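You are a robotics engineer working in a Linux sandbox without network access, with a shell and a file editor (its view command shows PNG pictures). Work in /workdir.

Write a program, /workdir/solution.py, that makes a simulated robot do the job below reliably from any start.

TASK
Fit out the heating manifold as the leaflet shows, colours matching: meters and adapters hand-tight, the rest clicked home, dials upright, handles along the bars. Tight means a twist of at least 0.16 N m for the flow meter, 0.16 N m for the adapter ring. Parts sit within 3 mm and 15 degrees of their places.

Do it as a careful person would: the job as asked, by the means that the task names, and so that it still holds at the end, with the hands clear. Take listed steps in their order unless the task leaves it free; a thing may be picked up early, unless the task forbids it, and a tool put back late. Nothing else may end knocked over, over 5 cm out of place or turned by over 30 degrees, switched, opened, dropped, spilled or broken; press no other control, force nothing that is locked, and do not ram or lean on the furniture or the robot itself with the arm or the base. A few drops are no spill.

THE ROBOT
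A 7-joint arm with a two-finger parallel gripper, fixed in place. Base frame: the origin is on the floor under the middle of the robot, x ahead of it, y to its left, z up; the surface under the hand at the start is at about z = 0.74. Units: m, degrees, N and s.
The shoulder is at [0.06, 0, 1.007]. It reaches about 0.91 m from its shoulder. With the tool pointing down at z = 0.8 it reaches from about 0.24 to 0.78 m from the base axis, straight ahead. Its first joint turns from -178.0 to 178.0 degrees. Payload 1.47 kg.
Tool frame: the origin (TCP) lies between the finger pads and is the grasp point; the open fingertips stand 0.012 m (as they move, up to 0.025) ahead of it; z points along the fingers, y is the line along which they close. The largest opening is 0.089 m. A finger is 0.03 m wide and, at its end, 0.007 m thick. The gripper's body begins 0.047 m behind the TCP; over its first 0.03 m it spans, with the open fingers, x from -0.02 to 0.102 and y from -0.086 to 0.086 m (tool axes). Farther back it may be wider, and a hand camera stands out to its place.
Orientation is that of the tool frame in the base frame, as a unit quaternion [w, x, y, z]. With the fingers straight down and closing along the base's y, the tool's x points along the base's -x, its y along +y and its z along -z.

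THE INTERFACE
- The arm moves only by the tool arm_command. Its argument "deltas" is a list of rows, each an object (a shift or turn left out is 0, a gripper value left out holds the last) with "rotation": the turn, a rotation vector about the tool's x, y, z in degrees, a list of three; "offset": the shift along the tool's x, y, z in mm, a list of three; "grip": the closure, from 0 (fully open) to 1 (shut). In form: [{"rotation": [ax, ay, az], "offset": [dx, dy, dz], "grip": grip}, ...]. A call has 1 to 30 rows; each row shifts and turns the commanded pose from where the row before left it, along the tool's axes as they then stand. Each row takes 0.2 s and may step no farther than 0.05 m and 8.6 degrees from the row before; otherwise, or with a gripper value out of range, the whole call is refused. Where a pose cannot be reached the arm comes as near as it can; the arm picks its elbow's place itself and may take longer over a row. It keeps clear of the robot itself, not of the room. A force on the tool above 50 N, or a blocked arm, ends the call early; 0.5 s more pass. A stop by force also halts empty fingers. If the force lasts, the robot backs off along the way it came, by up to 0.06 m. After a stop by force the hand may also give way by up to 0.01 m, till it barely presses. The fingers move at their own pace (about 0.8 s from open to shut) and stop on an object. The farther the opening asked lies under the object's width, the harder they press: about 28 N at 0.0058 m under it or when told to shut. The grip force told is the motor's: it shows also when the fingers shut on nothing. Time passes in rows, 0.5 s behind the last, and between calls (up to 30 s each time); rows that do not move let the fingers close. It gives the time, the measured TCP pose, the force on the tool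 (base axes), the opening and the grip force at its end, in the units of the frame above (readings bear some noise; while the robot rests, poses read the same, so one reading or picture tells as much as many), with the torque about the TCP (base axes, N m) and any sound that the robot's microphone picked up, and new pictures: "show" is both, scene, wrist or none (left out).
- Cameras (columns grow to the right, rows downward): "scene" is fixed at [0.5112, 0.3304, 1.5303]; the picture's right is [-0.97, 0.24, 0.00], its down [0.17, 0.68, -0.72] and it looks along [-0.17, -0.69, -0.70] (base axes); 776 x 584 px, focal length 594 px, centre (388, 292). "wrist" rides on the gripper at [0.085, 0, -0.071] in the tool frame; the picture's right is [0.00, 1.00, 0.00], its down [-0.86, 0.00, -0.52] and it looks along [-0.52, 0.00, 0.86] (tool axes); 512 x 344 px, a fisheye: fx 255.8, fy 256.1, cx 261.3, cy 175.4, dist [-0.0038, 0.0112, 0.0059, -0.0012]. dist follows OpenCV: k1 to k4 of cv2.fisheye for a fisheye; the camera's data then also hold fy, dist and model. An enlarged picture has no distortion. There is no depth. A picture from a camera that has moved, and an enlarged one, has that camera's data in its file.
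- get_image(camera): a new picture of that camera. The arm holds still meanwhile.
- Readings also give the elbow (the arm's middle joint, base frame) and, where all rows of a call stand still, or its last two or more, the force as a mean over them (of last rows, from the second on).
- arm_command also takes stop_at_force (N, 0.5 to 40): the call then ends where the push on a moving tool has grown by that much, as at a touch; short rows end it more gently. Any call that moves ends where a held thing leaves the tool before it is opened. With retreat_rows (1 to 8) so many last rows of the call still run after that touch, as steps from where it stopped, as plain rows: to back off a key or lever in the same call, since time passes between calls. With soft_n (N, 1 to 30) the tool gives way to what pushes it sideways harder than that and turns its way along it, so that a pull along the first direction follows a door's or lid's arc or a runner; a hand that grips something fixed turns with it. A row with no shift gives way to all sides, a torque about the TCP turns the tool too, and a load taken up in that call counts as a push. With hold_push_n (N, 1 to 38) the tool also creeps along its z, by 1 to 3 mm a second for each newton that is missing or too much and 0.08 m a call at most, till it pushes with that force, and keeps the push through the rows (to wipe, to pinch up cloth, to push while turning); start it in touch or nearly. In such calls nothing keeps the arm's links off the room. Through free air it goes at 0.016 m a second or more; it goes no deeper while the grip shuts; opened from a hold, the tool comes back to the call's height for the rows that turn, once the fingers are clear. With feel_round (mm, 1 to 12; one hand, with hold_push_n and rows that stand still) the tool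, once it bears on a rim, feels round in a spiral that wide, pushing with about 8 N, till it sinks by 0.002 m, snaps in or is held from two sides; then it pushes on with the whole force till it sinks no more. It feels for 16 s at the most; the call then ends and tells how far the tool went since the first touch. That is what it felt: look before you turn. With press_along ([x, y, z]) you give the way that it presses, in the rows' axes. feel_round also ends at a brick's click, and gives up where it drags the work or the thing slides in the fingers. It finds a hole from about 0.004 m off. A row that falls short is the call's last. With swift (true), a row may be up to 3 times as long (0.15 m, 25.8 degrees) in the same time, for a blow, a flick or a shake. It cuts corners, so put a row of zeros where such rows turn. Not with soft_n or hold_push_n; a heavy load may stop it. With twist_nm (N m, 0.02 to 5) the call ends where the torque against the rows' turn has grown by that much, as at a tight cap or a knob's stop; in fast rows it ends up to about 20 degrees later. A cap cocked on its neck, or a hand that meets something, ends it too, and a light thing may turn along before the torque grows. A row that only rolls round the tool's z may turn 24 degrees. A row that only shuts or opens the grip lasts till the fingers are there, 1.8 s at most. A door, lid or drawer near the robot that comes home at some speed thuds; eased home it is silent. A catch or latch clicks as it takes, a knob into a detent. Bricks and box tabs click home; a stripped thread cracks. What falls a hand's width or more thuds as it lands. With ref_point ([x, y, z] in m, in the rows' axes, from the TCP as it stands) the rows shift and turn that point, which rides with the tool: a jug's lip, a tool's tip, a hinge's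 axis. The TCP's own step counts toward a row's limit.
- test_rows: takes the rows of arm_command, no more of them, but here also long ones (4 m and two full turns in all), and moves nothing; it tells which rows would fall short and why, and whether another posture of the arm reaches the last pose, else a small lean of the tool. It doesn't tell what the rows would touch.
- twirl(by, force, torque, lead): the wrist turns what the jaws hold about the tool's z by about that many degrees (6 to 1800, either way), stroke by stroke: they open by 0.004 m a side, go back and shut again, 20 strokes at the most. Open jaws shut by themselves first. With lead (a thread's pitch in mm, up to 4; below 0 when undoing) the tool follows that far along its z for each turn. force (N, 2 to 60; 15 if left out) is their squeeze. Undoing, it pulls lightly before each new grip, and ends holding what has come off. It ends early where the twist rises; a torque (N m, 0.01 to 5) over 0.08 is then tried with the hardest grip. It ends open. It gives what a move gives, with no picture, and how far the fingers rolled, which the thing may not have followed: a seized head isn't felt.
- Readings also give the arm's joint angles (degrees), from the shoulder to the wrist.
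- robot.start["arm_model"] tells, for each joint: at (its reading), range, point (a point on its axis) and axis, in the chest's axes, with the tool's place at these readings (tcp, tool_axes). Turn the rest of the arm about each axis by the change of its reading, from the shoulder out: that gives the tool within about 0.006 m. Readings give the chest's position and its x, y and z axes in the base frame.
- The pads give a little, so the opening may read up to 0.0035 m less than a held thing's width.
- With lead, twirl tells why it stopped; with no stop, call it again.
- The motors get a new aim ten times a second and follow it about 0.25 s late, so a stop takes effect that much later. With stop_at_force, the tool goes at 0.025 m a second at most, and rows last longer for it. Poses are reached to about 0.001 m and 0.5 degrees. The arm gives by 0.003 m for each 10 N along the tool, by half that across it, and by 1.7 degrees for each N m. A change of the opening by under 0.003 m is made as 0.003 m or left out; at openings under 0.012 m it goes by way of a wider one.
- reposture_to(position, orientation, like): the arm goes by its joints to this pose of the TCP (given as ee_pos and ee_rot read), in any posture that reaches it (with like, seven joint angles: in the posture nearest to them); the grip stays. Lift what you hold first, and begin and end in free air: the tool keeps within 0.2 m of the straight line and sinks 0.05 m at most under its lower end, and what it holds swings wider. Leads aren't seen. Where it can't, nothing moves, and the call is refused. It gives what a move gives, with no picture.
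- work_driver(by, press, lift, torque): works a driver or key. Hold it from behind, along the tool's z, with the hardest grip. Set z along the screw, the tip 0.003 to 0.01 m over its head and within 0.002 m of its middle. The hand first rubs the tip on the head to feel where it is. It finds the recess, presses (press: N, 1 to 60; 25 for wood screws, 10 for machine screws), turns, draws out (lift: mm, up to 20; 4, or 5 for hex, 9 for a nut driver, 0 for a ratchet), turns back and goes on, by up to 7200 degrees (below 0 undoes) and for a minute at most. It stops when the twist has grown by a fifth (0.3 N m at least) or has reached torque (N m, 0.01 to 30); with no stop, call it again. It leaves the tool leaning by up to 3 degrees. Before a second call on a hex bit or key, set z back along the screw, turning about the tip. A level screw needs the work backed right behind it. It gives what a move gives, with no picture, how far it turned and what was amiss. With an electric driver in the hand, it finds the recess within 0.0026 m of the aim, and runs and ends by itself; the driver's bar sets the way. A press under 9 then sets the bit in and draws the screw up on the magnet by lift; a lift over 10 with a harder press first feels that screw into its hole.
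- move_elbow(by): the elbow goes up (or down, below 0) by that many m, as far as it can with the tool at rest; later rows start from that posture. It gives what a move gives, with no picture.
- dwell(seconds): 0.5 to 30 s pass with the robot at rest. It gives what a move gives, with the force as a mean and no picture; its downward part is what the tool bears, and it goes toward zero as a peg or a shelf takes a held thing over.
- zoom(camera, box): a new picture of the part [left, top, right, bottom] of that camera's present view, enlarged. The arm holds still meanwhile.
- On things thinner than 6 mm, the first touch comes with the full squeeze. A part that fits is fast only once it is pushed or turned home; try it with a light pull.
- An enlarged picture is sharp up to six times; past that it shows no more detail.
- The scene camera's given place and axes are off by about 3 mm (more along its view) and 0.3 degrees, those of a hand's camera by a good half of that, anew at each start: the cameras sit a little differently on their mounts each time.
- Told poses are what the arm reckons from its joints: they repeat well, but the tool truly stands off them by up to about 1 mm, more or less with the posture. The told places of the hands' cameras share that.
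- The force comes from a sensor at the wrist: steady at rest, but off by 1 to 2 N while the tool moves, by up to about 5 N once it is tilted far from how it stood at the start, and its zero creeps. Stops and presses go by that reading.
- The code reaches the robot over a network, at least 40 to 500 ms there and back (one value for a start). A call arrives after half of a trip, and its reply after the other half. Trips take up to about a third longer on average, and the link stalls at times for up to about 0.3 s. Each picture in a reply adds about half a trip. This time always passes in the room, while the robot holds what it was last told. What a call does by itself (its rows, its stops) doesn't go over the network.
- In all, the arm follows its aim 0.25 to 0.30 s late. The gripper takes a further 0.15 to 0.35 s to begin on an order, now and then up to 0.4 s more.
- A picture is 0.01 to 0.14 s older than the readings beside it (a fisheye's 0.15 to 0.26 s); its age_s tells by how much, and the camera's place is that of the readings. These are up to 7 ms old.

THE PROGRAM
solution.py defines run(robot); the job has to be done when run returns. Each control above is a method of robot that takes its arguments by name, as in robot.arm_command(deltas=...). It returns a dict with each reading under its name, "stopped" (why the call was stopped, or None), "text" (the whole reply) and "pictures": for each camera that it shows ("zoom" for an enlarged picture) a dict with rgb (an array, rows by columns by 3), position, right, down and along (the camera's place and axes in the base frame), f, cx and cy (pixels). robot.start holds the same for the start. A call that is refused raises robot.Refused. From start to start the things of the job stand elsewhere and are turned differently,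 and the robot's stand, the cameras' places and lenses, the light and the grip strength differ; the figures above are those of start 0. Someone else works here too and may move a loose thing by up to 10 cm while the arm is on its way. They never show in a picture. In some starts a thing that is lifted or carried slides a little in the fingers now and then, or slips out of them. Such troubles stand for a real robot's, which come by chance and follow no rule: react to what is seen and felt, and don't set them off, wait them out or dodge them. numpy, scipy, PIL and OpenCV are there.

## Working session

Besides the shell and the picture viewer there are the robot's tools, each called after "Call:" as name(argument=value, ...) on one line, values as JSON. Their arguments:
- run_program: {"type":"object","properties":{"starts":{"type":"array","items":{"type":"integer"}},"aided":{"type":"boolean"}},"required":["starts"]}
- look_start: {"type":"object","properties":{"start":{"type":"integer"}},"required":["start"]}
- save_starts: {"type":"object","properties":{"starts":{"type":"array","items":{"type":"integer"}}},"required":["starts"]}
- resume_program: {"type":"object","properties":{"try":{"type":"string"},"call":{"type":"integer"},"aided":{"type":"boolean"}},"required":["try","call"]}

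Start 0 reads:
time: 0.0
ee_pos: [0.1602, -0.504, 1.0947]
ee_rot: [0.0, -0.001, 1.0, 0.0]
wrist_force: [0.0, 0.0, 0.0]
moment: [0.0, 0.0, 0.0]
width: 0.0889
finger_force: 0.0
joint angles: [-77.5, 7.5, -1.4, 86.9, 0.2, 85.6, 101.0]
elbow: [0.078, -0.0879, 1.2912]
chest position: [0.0001, 0.0001, 1.0071]
chest axes: [[1.0, 0.0002, 0.0], [-0.0002, 1.0, 0.0], [0.0, 0.0, 1.0]]
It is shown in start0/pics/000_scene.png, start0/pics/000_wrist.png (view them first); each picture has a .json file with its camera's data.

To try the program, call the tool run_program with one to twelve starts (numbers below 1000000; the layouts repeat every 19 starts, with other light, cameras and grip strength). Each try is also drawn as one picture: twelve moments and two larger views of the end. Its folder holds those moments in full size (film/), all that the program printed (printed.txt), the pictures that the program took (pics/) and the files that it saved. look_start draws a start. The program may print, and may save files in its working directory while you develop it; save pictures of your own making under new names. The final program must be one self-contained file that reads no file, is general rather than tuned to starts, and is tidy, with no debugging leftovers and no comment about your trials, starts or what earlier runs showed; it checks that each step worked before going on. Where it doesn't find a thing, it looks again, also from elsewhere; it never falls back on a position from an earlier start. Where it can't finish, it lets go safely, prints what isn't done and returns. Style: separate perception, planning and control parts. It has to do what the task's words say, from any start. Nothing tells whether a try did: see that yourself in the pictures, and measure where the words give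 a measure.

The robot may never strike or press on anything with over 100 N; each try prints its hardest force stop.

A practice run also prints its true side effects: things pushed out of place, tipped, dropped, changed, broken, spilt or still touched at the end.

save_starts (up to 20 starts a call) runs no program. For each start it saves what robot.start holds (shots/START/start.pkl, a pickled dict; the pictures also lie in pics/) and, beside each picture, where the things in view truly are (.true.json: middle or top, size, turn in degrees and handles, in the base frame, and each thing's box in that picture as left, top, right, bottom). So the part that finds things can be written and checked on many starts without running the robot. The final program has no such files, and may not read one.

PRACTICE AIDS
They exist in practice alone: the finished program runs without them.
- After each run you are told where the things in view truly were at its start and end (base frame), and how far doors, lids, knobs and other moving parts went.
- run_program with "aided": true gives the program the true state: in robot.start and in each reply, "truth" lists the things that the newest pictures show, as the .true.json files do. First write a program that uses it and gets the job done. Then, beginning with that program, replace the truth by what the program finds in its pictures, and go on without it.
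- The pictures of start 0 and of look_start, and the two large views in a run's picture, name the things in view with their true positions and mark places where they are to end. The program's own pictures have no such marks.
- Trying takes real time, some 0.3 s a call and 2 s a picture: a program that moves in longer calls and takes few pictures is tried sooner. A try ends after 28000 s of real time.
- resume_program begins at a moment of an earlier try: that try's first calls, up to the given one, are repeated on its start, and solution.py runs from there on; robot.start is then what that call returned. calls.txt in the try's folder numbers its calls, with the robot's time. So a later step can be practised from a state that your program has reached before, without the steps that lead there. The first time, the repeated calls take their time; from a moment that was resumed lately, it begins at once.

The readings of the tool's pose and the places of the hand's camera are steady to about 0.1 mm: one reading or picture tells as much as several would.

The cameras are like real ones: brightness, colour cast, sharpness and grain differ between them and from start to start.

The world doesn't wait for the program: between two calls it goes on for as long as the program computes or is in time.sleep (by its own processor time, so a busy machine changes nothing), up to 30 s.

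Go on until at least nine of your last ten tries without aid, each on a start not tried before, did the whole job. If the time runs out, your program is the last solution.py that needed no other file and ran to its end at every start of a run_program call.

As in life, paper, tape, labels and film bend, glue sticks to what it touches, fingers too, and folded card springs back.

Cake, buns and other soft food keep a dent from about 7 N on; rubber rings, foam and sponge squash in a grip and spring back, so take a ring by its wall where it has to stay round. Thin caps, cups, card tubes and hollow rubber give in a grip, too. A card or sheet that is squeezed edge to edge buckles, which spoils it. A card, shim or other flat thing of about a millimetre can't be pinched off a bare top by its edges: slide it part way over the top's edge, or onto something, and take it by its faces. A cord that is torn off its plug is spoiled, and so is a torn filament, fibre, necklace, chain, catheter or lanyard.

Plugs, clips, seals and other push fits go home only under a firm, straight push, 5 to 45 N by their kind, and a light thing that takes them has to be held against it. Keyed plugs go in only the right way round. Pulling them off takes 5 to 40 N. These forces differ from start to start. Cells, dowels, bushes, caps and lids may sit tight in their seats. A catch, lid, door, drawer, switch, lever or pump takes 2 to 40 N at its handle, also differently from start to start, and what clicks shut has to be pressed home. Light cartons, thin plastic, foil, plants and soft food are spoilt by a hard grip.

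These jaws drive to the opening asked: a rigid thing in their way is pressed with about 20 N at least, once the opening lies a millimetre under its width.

```bash
cd /workdir; ls -laR . | head -50; cat start0/pics/*.json; nproc; free -g; python3 -c "import numpy, scipy, cv2, PIL; print(numpy.__version__, scipy.__version__, cv2.__version__, PIL.__version__)"; python3 --version
```

```text
.:
total 16
drwxr-xr-x  4 agent agent 4096 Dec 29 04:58 .
drwxr-xr-x 22 root  root  4096 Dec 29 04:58 ..
drwxr-xr-x  2 agent agent 4096 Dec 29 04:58 pics
drwxr-xr-x  3 agent agent 4096 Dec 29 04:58 start0

./pics:
total 8
drwxr-xr-x 2 agent agent 4096 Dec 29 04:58 .
drwxr-xr-x 4 agent agent 4096 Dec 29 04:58 ..

./start0:
total 12
drwxr-xr-x 3 agent agent 4096 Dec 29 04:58 .
drwxr-xr-x 4 agent agent 4096 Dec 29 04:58 ..
drwxr-xr-x 2 agent agent 4096 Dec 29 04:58 pics

./start0/pics:
total 932
drwxr-xr-x 2 agent agent   4096 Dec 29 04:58 .
drwxr-xr-x 3 agent agent   4096 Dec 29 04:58 ..
-rw-r--r-- 1 agent agent    196 Jan  1  1970 000_scene.json
-rw-r--r-- 1 agent agent 653438 Jan  1  1970 000_scene.png
-rw-r--r-- 1 agent agent    274 Jan  1  1970 000_wrist.json
-rw-r--r-- 1 agent agent 280097 Jan  1  1970 000_wrist.png
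{"position": [0.5112, 0.3304, 1.5303], "right": [-0.9707, 0.2405, 0.0], "down": [0.1681, 0.6785, -0.7151], "along": [-0.172, -0.6941, -0.699], "f": 594.5, "cx": 388.0, "cy": 292.0, "age_s": 0.132}{"position": [0.0747, -0.5041, 1.1651], "right": [-0.0005, 1.0, -0.0011], "down": [0.8563, 0.001, 0.5165], "along": [0.5165, -0.0007, -0.8563], "f": 255.8, "cx": 261.3, "cy": 175.4, "fy": 256.1, "dist": [-0.0038, 0.0112, 0.0059, -0.0012], "model": "fisheye", "age_s": 0.238}2
               total        used        free      shared  buff/cache   available
Mem:               3           0           3           0           0           3
Swap:              0           0           0
2.3.5 1.16.1 4.12.0 12.3.0
Python 3.13.15
```

View /workdir/start0/pics/000_scene.png

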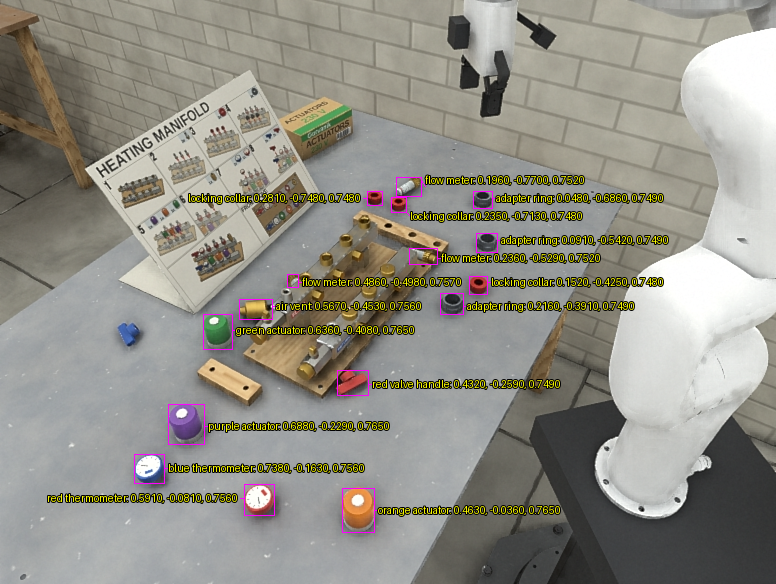

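View /workdir/start0/pics/000_wrist.png

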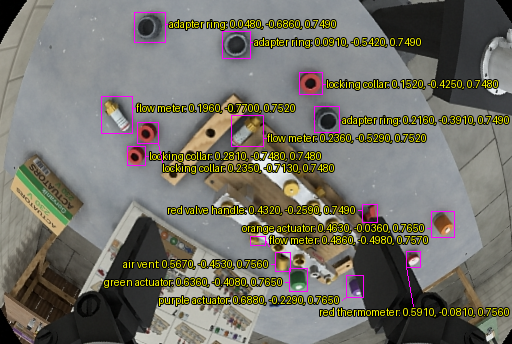

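Call:
save_starts(starts=[0,1,2,3,4,5,6,7,8,9,10,11,12,13,14,15,16,17,18])

```text
shots/0: start.pkl, pics/000_scene.true.json, pics/000_wrist.true.json
shots/1: start.pkl, pics/000_scene.true.json, pics/000_wrist.true.json
shots/2: start.pkl, pics/000_scene.true.json, pics/000_wrist.true.json
shots/3: start.pkl, pics/000_scene.true.json, pics/000_wrist.true.json
shots/4: start.pkl, pics/000_scene.true.json, pics/000_wrist.true.json
shots/5: start.pkl, pics/000_scene.true.json, pics/000_wrist.true.json
shots/6: start.pkl, pics/000_scene.true.json, pics/000_wrist.true.json
shots/7: start.pkl, pics/000_scene.true.json, pics/000_wrist.true.json
shots/8: start.pkl, pics/000_scene.true.json, pics/000_wrist.true.json
shots/9: start.pkl, pics/000_scene.true.json, pics/000_wrist.true.json
shots/10: start.pkl, pics/000_scene.true.json, pics/000_wrist.true.json
shots/11: start.pkl, pics/000_scene.true.json, pics/000_wrist.true.json
shots/12: start.pkl, pics/000_scene.true.json, pics/000_wrist.true.json
shots/13: start.pkl, pics/000_scene.true.json, pics/000_wrist.true.json
shots/14: start.pkl, pics/000_scene.true.json, pics/000_wrist.true.json
shots/15: start.pkl, pics/000_scene.true.json, pics/000_wrist.true.json
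shots/16: start.pkl, pics/000_scene.true.json, pics/000_wrist.true.json
shots/17: start.pkl, pics/000_scene.true.json, pics/000_wrist.true.json
shots/18: start.pkl, pics/000_scene.true.json, pics/000_wrist.true.json
```

```bash
cd /workdir; ls -R shots/0; cat shots/0/pics/000_scene.true.json; echo; python3 -c "
import pickle
d=pickle.load(open('shots/0/start.pkl','rb'))
for k,v in d.items():
    if k=='pictures':
        for c,p in v.items(): print(c,{a:(b if a!='rgb' else b.shape) for a,b in p.items()})
    else: print(k,':',v)
"
```

```text
shots/0:
pics
start.pkl

shots/0/pics:
000_scene.json
000_scene.png
000_scene.true.json
000_wrist.json
000_wrist.png
000_wrist.true.json
{"time_s": 0.0, "things": [{"name": "flow meter", "centre": [0.196, -0.77, 0.752], "size": [0.026, 0.026, 0.065], "yaw": 109.0, "tilt": 96, "foot_top_z": [0.731, 0.773], "box": [396, 177, 421, 196]}, {"name": "locking collar", "centre": [0.281, -0.748, 0.748], "size": [0.032, 0.032, 0.016], "yaw": 11.0, "tilt": 0, "foot_top_z": [0.74, 0.756], "box": [367, 191, 382, 205]}, {"name": "adapter ring", "centre": [0.216, -0.391, 0.749], "size": [0.041, 0.041, 0.019], "yaw": 58.0, "tilt": 0, "foot_top_z": [0.74, 0.759], "box": [440, 293, 463, 314]}, {"name": "green actuator", "centre": [0.636, -0.408, 0.765], "size": [0.042, 0.042, 0.05], "yaw": -110.0, "tilt": 0, "foot_top_z": [0.74, 0.79], "box": [203, 314, 232, 349]}, {"name": "flow meter", "centre": [0.486, -0.498, 0.757], "size": [0.026, 0.026, 0.065], "yaw": -14.0, "tilt": 79, "foot_top_z": [0.735, 0.779], "box": [287, 274, 298, 287]}, {"name": "locking collar", "centre": [0.235, -0.713, 0.748], "size": [0.032, 0.032, 0.016], "yaw": 142.0, "tilt": 0, "foot_top_z": [0.74, 0.756], "box": [391, 197, 406, 212]}, {"name": "adapter ring", "centre": [0.091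, -0.542, 0.749], "size": [0.041, 0.041, 0.019], "yaw": -93.0, "tilt": 0, "foot_top_z": [0.74, 0.759], "box": [476, 233, 497, 252]}, {"name": "orange actuator", "centre": [0.463, -0.036, 0.765], "size": [0.042, 0.042, 0.05], "yaw": 33.0, "tilt": 0, "foot_top_z": [0.74, 0.79], "box": [342, 488, 374, 532]}, {"name": "flow meter", "centre": [0.236, -0.529, 0.752], "size": [0.026, 0.026, 0.065], "yaw": 43.0, "tilt": 96, "foot_top_z": [0.731, 0.773], "box": [409, 248, 437, 264]}, {"name": "locking collar", "centre": [0.152, -0.425, 0.748], "size": [0.032, 0.032, 0.016], "yaw": -159.0, "tilt": 0, "foot_top_z": [0.74, 0.756], "box": [469, 276, 487, 294]}, {"name": "adapter ring", "centre": [0.048, -0.686, 0.749], "size": [0.041, 0.041, 0.019], "yaw": 25.0, "tilt": 0, "foot_top_z": [0.74, 0.759], "box": [473, 191, 492, 208]}, {"name": "purple actuator", "centre": [0.688, -0.229, 0.765], "size": [0.042, 0.042, 0.05], "yaw": -58.0, "tilt": 0, "foot_top_z": [0.74, 0.79], "box": [168, 404, 204, 444]}, {"name": "air vent", "centre": [0.567, -0.453, 0.756], "size": [0.032, 0.032, 0.058], "yaw": -2.0, "tilt": 90, "foot_top_z": [0.74, 0.772], "box": [239, 299, 272, 319]}, {"name": "red thermometer", "centre": [0.591, -0.081, 0.756], "size": [0.038, 0.038, 0.032], "yaw": -60.0, "tilt": 0, "foot_top_z": [0.74, 0.772], "box": [244, 484, 274, 515]}, {"name": "red valve handle", "centre": [0.432, -0.259, 0.749], "size": [0.052, 0.02, 0.028], "yaw": -159.0, "tilt": 108, "foot_top_z": [0.735, 0.763], "box": [337, 370, 368, 395]}, {"name": "blue thermometer", "centre": [0.738, -0.163, 0.756], "size": [0.038, 0.038, 0.032], "yaw": -171.0, "tilt": 0, "foot_top_z": [0.74, 0.772], "box": [134, 454, 164, 483]}]}
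stopped : None
text : time: 0.0
ee_pos: [0.1602, -0.504, 1.0947]
ee_rot: [0.0, -0.001, 1.0, 0.0]
wrist_force: [0.0, 0.0, 0.0]
moment: [0.0, 0.0, 0.0]
width: 0.0889
finger_force: 0.0
joint angles: [-77.5, 7.5, -1.4, 86.9, 0.2, 85.6, 101.0]
elbow: [0.078, -0.0879, 1.2912]
chest position: [0.0001, 0.0001, 1.0071]
chest axes: [[1.0, 0.0002, 0.0], [-0.0002, 1.0, 0.0], [0.0, 0.0, 1.0]]
time : 0.0
ee_pos : [0.1602, -0.504, 1.0947]
ee_rot : [0.0, -0.001, 1.0, 0.0]
wrist_force : [0.0, 0.0, 0.0]
moment : [0.0, 0.0, 0.0]
width : 0.0889
finger_force : 0.0
joint angles : [-77.5, 7.5, -1.4, 86.9, 0.2, 85.6, 101.0]
elbow : [0.078, -0.0879, 1.2912]
chest position : [0.0001, 0.0001, 1.0071]
chest axes : [[1.0, 0.0002, 0.0], [-0.0002, 1.0, 0.0], [0.0, 0.0, 1.0]]
scene {'position': array([0.5112, 0.3304, 1.5303]), 'right': array([-0.9707,  0.2405,  0.    ]), 'down': array([ 0.1681,  0.6785, -0.7151]), 'along': array([-0.172 , -0.6941, -0.699 ]), 'f': 594.5, 'cx': 388.0, 'cy': 292.0, 'age_s': 0.132, 'rgb': (584, 776, 3)}
wrist {'position': array([ 0.0747, -0.5041,  1.1651]), 'right': array([-5.0e-04,  1.0e+00, -1.1e-03]), 'down': array([0.8563, 0.001 , 0.5165]), 'along': array([ 5.165e-01, -7.000e-04, -8.563e-01]), 'f': 255.8, 'cx': 261.3, 'cy': 175.4, 'fy': 256.1, 'dist': array([-0.0038,  0.0112,  0.0059, -0.0012]), 'model': 'fisheye', 'age_s': 0.238, 'rgb': (344, 512, 3)}
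arm_model : {'at': [-77.49, 7.49, -1.42, 86.94, 0.19, 85.56, 101.04], 'range': [[-175.0, 175.0], [-116.0, 118.0], [-175.0, 175.0], [-3.0, 181.0], [-175.0, 175.0], [-95.0, 178.0], [-175.0, 175.0]], 'point': [[0.06, 0.0, 0.0], [0.06, 0.0, 0.0], [0.0683, -0.0373, 0.2905], [0.0783, -0.0884, 0.2837], [0.1454, -0.4293, 0.3345], [0.1454, -0.4293, 0.3345], [0.16, -0.5039, 0.2375]], 'axis': [[0.0, 0.0, 1.0], [0.9762, 0.2167, 0.0], [0.0282, -0.1273, 0.9915], [0.9813, 0.1926, -0.0032], [0.1918, -0.9784, -0.0773], [0.9813, 0.1924, 0.0001], [0.0001, -0.0001, -1.0]], 'slides': [False, False, False, False, False, False, False], 'tcp': [0.16, -0.5039, 0.0877], 'tool_axes': [[-1.0, -0.0008, -0.0001], [-0.0008, 1.0, -0.0001], [0.0001, -0.0001, -1.0]]}
```

View /workdir/shots/0/pics/000_scene.png

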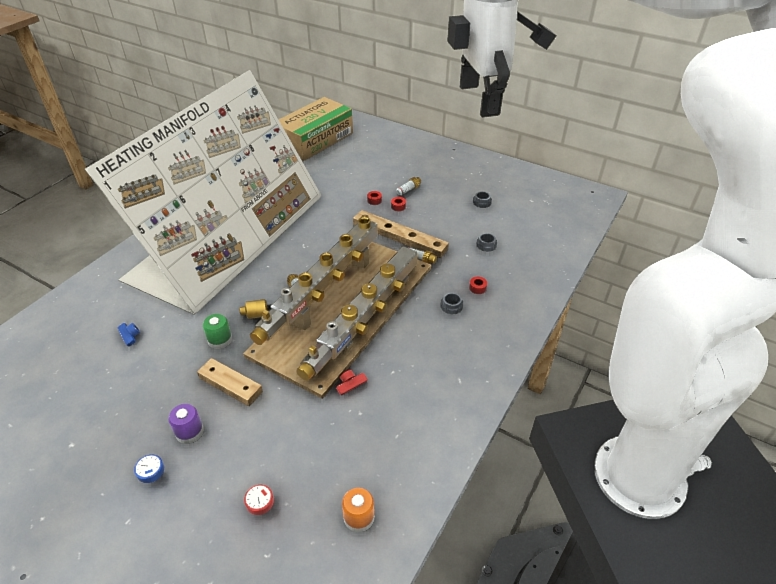

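```bash
cd /workdir; mkdir -p dev view; cat > dev/montage.py <<'E'
import sys, cv2, numpy as np
def montage(files,out,cols,scale=1.0,labels=None):
    ims=[cv2.imread(f) if isinstance(f,str) else f for f in files]
    ims=[cv2.resize(i,None,fx=scale,fy=scale,interpolation=cv2.INTER_AREA if scale<1 else cv2.INTER_CUBIC) for i in ims]
    h=max(i.shape[0] for i in ims); w=max(i.shape[1] for i in ims)
    rows=(len(ims)+cols-1)//cols
    M=np.zeros((rows*h,cols*w,3),np.uint8)
    for k,i in enumerate(ims):
        r,c=divmod(k,cols); M[r*h:r*h+i.shape[0],c*w:c*w+i.shape[1]]=i
        if labels: cv2.putText(M,str(labels[k]),(c*w+4,r*h+16),0,0.55,(0,255,255),2)
    cv2.imwrite(out,M)
if __name__=='__main__':
    montage(sys.argv[4:],sys.argv[1],int(sys.argv[2]),float(sys.argv[3]),labels=[f.split('/')[-1][:-4] if 'shots' not in f else f.split('/')[1] for f in sys.argv[4:]])
E
python3 dev/montage.py view/m1.png 3 0.8 shots/{1,2,3,4,5,6}/pics/000_scene.png
python3 dev/montage.py view/m2.png 3 0.8 shots/{7,8,9,10,11,12}/pics/000_scene.png
python3 dev/montage.py view/m3.png 3 0.8 shots/{13,14,15,16,17,18}/pics/000_scene.png
cat > solution.py <<'E'
def run(robot):
    r=robot.zoom(camera='scene',box=[80,60,330,320])
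    print(r['text']); print({k:(v if k!='rgb' else v.shape) for k,v in r['pictures']['zoom'].items()})
    robot.zoom(camera='scene',box=[95,140,225,240])
    robot.zoom(camera='scene',box=[180,90,310,190])
    robot.zoom(camera='scene',box=[140,200,270,300])
    robot.zoom(camera='scene',box=[210,150,340,250])
    robot.zoom(camera='scene',box=[190,200,470,410])
    print(robot.start.get('truth'))
    print([a for a in dir(robot) if not a.startswith('_')])
E
```

```text
(no output)
```

Call:
run_program(starts=[0], aided=true)

```text
start 0: the program ran to its end; ended at 2 s after 6 calls; force stops 0; side effects: none; picture: runs/002_start0/film.png
truly, at the start (base frame, m): flow meter middle [0.196, -0.77, 0.752], turned 109.0 degrees; locking collar middle [0.281, -0.748, 0.748], turned 11.0 degrees; adapter ring middle [0.216, -0.391, 0.749], turned 58.0 degrees; green actuator middle [0.636, -0.408, 0.765], turned -110.0 degrees; flow meter middle [0.486, -0.498, 0.757], turned -14.0 degrees; locking collar middle [0.235, -0.713, 0.748], turned 142.0 degrees; adapter ring middle [0.091, -0.542, 0.749], turned -93.0 degrees; orange actuator middle [0.463, -0.036, 0.765], turned 33.0 degrees; flow meter middle [0.236, -0.529, 0.752], turned 43.0 degrees; locking collar middle [0.152, -0.425, 0.748], turned -159.0 degrees; adapter ring middle [0.048, -0.686, 0.749], turned 25.0 degrees; purple actuator middle [0.688, -0.229, 0.765], turned -58.0 degrees; air vent middle [0.567, -0.453, 0.756], turned -2.0 degrees; red thermometer middle [0.591, -0.081, 0.756], turned -60.0 degrees; red valve handle middle [0.432, -0.259, 0.749], turned -159.0 degrees; blue thermometer middle [0.738, -0.163, 0.756], turned -171.0 degrees
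truly, at the end (base frame, m): flow meter middle [0.196, -0.77, 0.752], turned 109.0 degrees; locking collar middle [0.281, -0.748, 0.748], turned 11.0 degrees; adapter ring middle [0.216, -0.391, 0.749], turned 58.0 degrees; green actuator middle [0.636, -0.408, 0.765], turned -110.0 degrees; flow meter middle [0.486, -0.498, 0.757], turned -14.0 degrees; locking collar middle [0.235, -0.713, 0.748], turned 142.0 degrees; adapter ring middle [0.091, -0.542, 0.749], turned -93.0 degrees; orange actuator middle [0.463, -0.036, 0.765], turned 33.0 degrees; flow meter middle [0.236, -0.529, 0.752], turned 43.0 degrees; locking collar middle [0.152, -0.425, 0.748], turned -159.0 degrees; adapter ring middle [0.048, -0.686, 0.749], turned 25.0 degrees; purple actuator middle [0.688, -0.229, 0.765], turned -58.0 degrees; air vent middle [0.567, -0.453, 0.756], turned -2.0 degrees; red thermometer middle [0.591, -0.081, 0.756], turned -60.0 degrees; red valve handle middle [0.432, -0.259, 0.749], turned -159.0 degrees; blue thermometer middle [0.738, -0.163, 0.756], turned -171.0 degrees
  0.6785, -0.7151]), 'along': array([-0.172 , -0.6941, -0.699 ]), 'f': 1335.3, 'cx': 799.0, 'cy': 521.1, 'age_s': 0.114, 'rgb': (584, 776, 3)}
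[{'name': 'flow meter', 'centre': [0.196, -0.77, 0.752], 'size': [0.026, 0.026, 0.065], 'yaw': 109.0, 'tilt': 96, 'foot_top_z': [0.731, 0.773]}, {'name': 'locking collar', 'centre': [0.281, -0.748, 0.748], 'size': [0.032, 0.032, 0.016], 'yaw': 11.0, 'tilt': 0, 'foot_top_z': [0.74, 0.756]}, {'name': 'adapter ring', 'centre': [0.216, -0.391, 0.749], 'size': [0.041, 0.041, 0.019], 'yaw': 58.0, 'tilt': 0, 'foot_top_z': [0.74, 0.759]}, {'name': 'green actuator', 'centre': [0.636, -0.408, 0.765], 'size': [0.042, 0.042, 0.05], 'yaw': -110.0, 'tilt': 0, 'foot_top_z': [0.74, 0.79]}, {'name': 'flow meter', 'centre': [0.486, -0.498, 0.757], 'size': [0.026, 0.026, 0.065], 'yaw': -14.0, 'tilt': 79, 'foot_top_z': [0.735, 0.779]}, {'name': 'locking collar', 'centre': [0.235, -0.713, 0.748], 'size': [0.032, 0.032, 0.016], 'yaw': 142.0, 'tilt': 0, 'foot_top_z': [0.74, 0.756]}, {'name': 'adapter ring', 'centre': [0.091, -0.542, 0.749], 'size': [0.041, 0.041, 0.019], 'yaw': -93.0, 'tilt': 0, 'foot_top_z': [0.74, 0.759]}, {'name': 'orange actuator', 'centre': [0.463, -0.036, 0.765], 'size': [0.042, 0.042, 0.05], 'yaw': 33.0, 'tilt': 0, 'foot_top_z': [0.74, 0.79]}, {'name': 'flow meter', 'centre': [0.236, -0.529, 0.752], 'size': [0.026, 0.026, 0.065], 'yaw': 43.0, 'tilt': 96, 'foot_top_z': [0.731, 0.773]}, {'name': 'locking collar', 'centre': [0.152, -0.425, 0.748], 'size': [0.032, 0.032, 0.016], 'yaw': -159.0, 'tilt': 0, 'foot_top_z': [0.74, 0.756]}, {'name': 'adapter ring', 'centre': [0.048, -0.686, 0.749], 'size': [0.041, 0.041, 0.019], 'yaw': 25.0, 'tilt': 0, 'foot_top_z': [0.74, 0.759]}, {'name': 'purple actuator', 'centre': [0.688, -0.229, 0.765], 'size': [0.042, 0.042, 0.05], 'yaw': -58.0, 'tilt': 0, 'foot_top_z': [0.74, 0.79]}, {'name': 'air vent', 'centre': [0.567, -0.453, 0.756], 'size':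 [0.032, 0.032, 0.058], 'yaw': -2.0, 'tilt': 90, 'foot_top_z': [0.74, 0.772]}, {'name': 'red thermometer', 'centre': [0.591, -0.081, 0.756], 'size': [0.038, 0.038, 0.032], 'yaw': -60.0, 'tilt': 0, 'foot_top_z': [0.74, 0.772]}, {'name': 'red valve handle', 'centre': [0.432, -0.259, 0.749], 'size': [0.052, 0.02, 0.028], 'yaw': -159.0, 'tilt': 108, 'foot_top_z': [0.735, 0.763]}, {'name': 'blue thermometer', 'centre': [0.738, -0.163, 0.756], 'size': [0.038, 0.038, 0.032], 'yaw': -171.0, 'tilt': 0, 'foot_top_z': [0.74, 0.772]}]
['Refused', 'start']
```

View /workdir/view/m1.png

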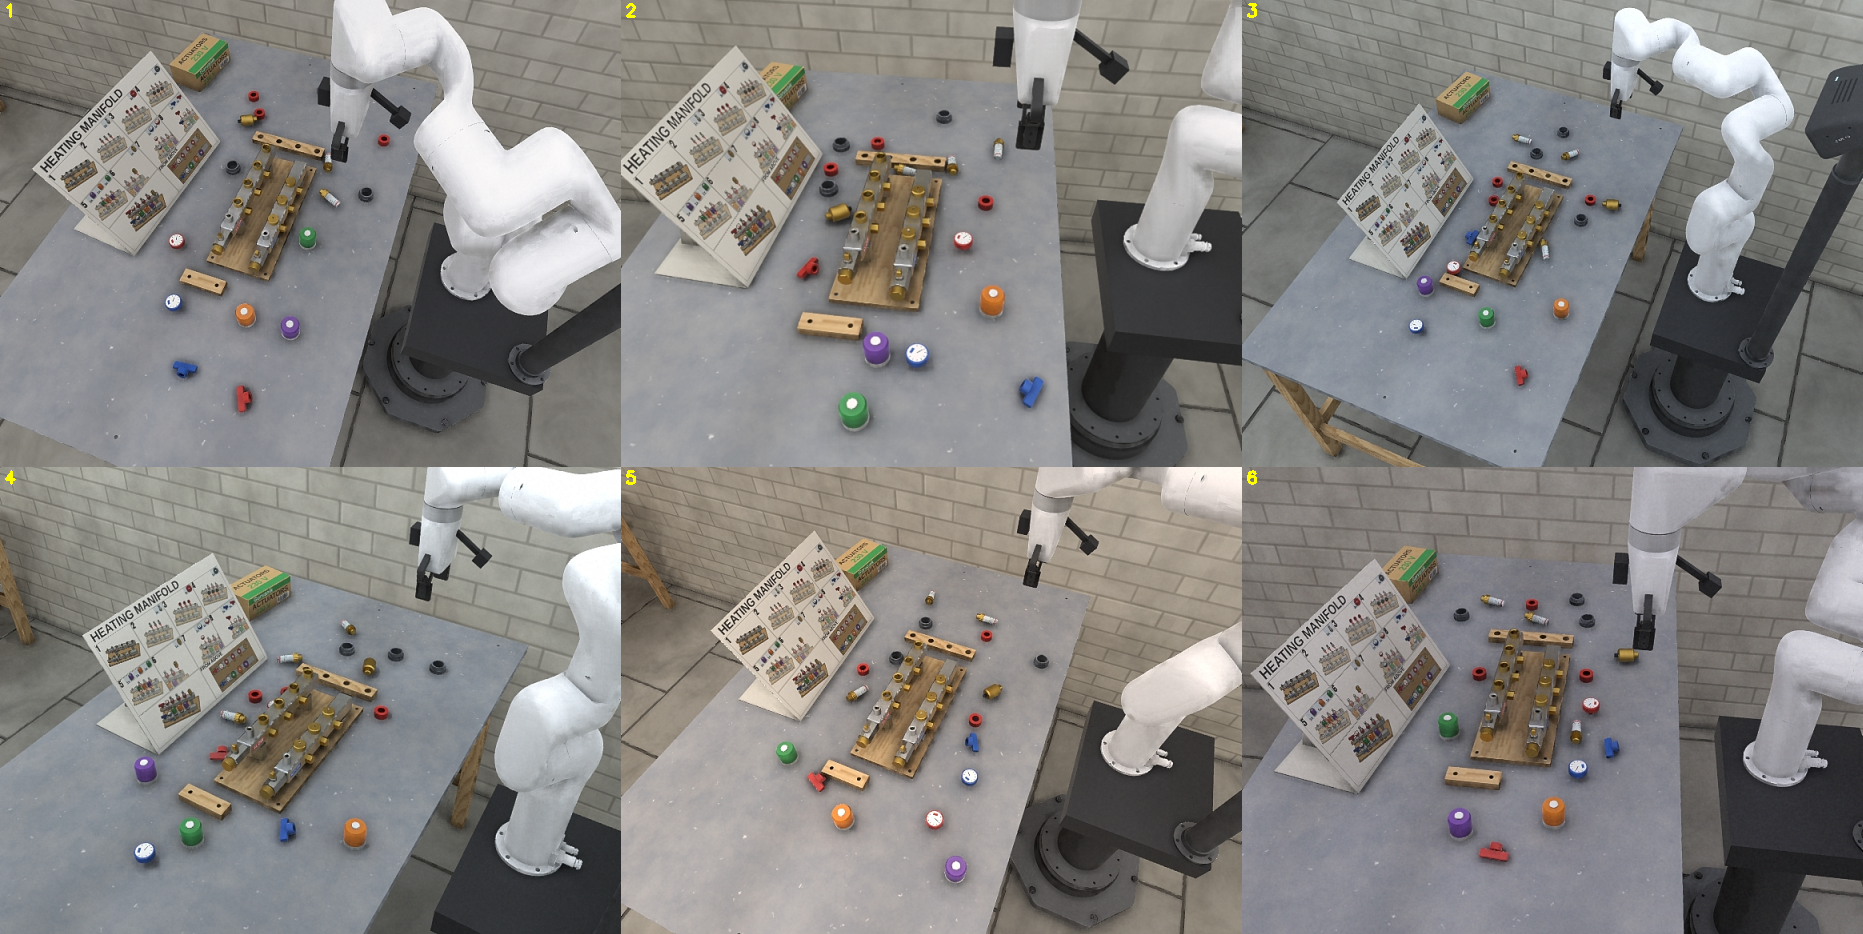

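```bash
cd /workdir; ls -R runs/002_start0; cat runs/002_start0/printed.txt | head -30; cat runs/002_start0/calls.txt; ls runs
```

```text
runs/002_start0:
calls.txt
film
film.png
pics
printed.txt
solution.py

runs/002_start0/film:
00_0s.png
01_0s.png
02_0s.png
03_0s.png
04_0s.png
05_0s.png
06_2s.png
07_2s.png
08_2s.png
09_2s.png
10_2s.png
11_2s.png

runs/002_start0/pics:
000_scene.json
000_scene.png
000_wrist.json
000_wrist.png
001_zoom.json
001_zoom.png
002_zoom.json
002_zoom.png
003_zoom.json
003_zoom.png
004_zoom.json
004_zoom.png
005_zoom.json
005_zoom.png
006_zoom.json
006_zoom.png
2.25 times; it has an f, cx and cy of its own
{'position': array([0.5112, 0.3304, 1.5303]), 'right': array([-0.9707,  0.2405,  0.    ]), 'down': array([ 0.1681,  0.6785, -0.7151]), 'along': array([-0.172 , -0.6941, -0.699 ]), 'f': 1335.3, 'cx': 799.0, 'cy': 521.1, 'age_s': 0.114, 'rgb': (584, 776, 3)}
[{'name': 'flow meter', 'centre': [0.196, -0.77, 0.752], 'size': [0.026, 0.026, 0.065], 'yaw': 109.0, 'tilt': 96, 'foot_top_z': [0.731, 0.773]}, {'name': 'locking collar', 'centre': [0.281, -0.748, 0.748], 'size': [0.032, 0.032, 0.016], 'yaw': 11.0, 'tilt': 0, 'foot_top_z': [0.74, 0.756]}, {'name': 'adapter ring', 'centre': [0.216, -0.391, 0.749], 'size': [0.041, 0.041, 0.019], 'yaw': 58.0, 'tilt': 0, 'foot_top_z': [0.74, 0.759]}, {'name': 'green actuator', 'centre': [0.636, -0.408, 0.765], 'size': [0.042, 0.042, 0.05], 'yaw': -110.0, 'tilt': 0, 'foot_top_z': [0.74, 0.79]}, {'name': 'flow meter', 'centre': [0.486, -0.498, 0.757], 'size': [0.026, 0.026, 0.065], 'yaw': -14.0, 'tilt': 79, 'foot_top_z': [0.735, 0.779]}, {'name': 'locking collar', 'centre': [0.235, -0.713, 0.748], 'size': [0.032, 0.032, 0.016], 'yaw': 142.0, 'tilt': 0, 'foot_top_z': [0.74, 0.756]}, {'name': 'adapter ring', 'centre':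 [0.091, -0.542, 0.749], 'size': [0.041, 0.041, 0.019], 'yaw': -93.0, 'tilt': 0, 'foot_top_z': [0.74, 0.759]}, {'name': 'orange actuator', 'centre': [0.463, -0.036, 0.765], 'size': [0.042, 0.042, 0.05], 'yaw': 33.0, 'tilt': 0, 'foot_top_z': [0.74, 0.79]}, {'name': 'flow meter', 'centre': [0.236, -0.529, 0.752], 'size': [0.026, 0.026, 0.065], 'yaw': 43.0, 'tilt': 96, 'foot_top_z': [0.731, 0.773]}, {'name': 'locking collar', 'centre': [0.152, -0.425, 0.748], 'size': [0.032, 0.032, 0.016], 'yaw': -159.0, 'tilt': 0, 'foot_top_z': [0.74, 0.756]}, {'name': 'adapter ring', 'centre': [0.048, -0.686, 0.749], 'size': [0.041, 0.041, 0.019], 'yaw': 25.0, 'tilt': 0, 'foot_top_z': [0.74, 0.759]}, {'name': 'purple actuator', 'centre': [0.688, -0.229, 0.765], 'size': [0.042, 0.042, 0.05], 'yaw': -58.0, 'tilt': 0, 'foot_top_z': [0.74, 0.79]}, {'name': 'air vent', 'centre': [0.567, -0.453, 0.756], 'size': [0.032, 0.032, 0.058], 'yaw': -2.0, 'tilt': 90, 'foot_top_z': [0.74, 0.772]}, {'name': 'red thermometer', 'centre': [0.591, -0.081, 0.756], 'size': [0.038, 0.038, 0.032], 'yaw': -60.0, 'tilt': 0, 'foot_top_z': [0.74, 0.772]}, {'name': 'red valve handle', 'centre': [0.432, -0.259, 0.749], 'size': [0.052, 0.02, 0.028], 'yaw': -159.0, 'tilt': 108, 'foot_top_z': [0.735, 0.763]}, {'name': 'blue thermometer', 'centre': [0.738, -0.163, 0.756], 'size': [0.038, 0.038, 0.032], 'yaw': -171.0, 'tilt': 0, 'foot_top_z': [0.74, 0.772]}]
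['Refused', 'start']
1 0.1 s zoom
2 0.5 s zoom
3 0.9 s zoom
4 1.2 s zoom
5 1.6 s zoom
6 2.0 s zoom
002_start0
```

View /workdir/runs/002_start0/film.png

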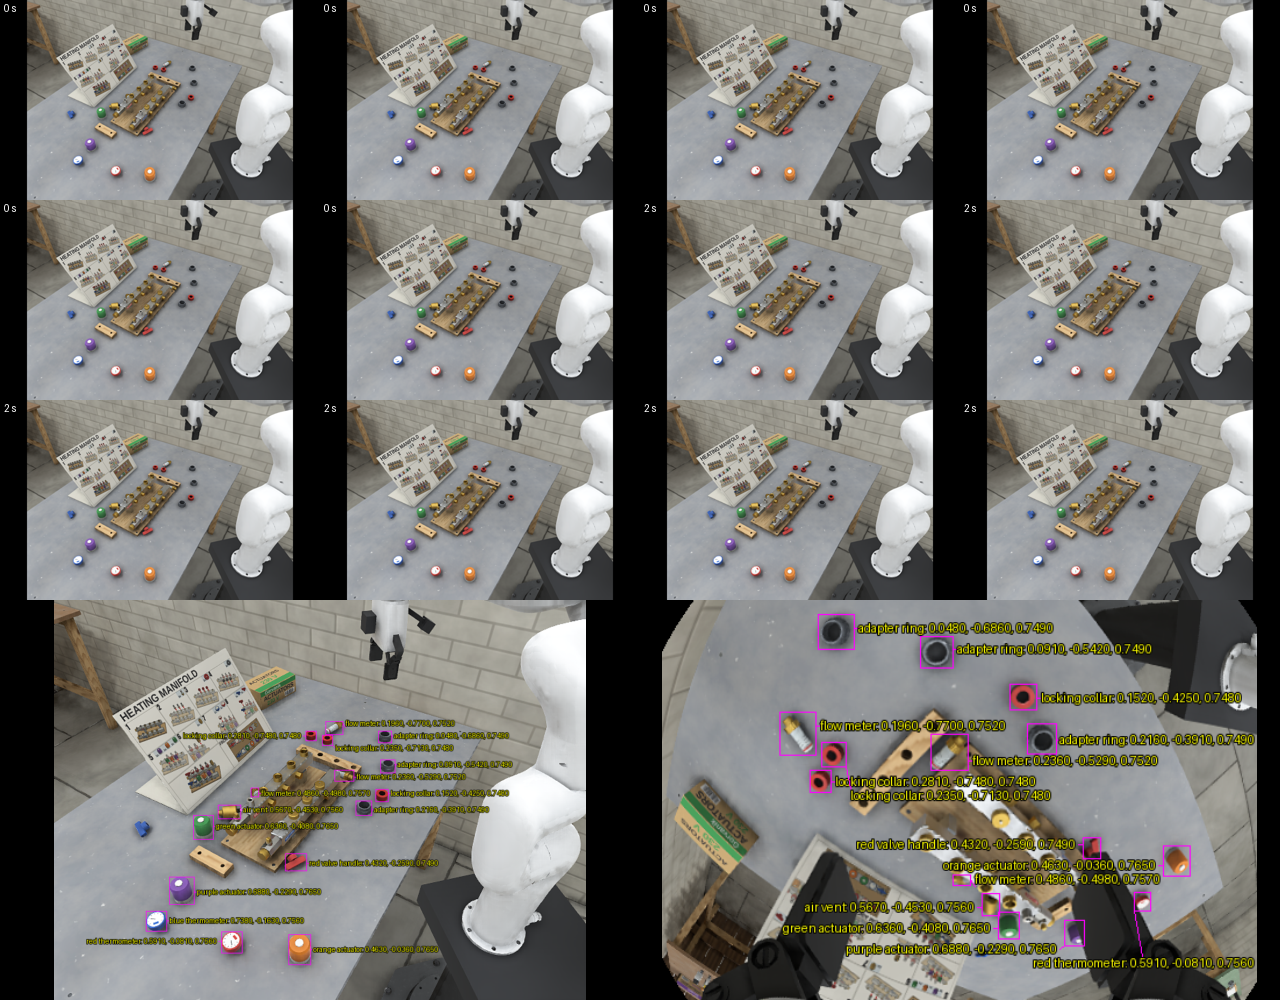

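```bash
cd /workdir; python3 dev/montage.py view/m.png 2 1.0 runs/002_start0/pics/00{2,3,4,5}_zoom.png
```

```text
(no output)
```

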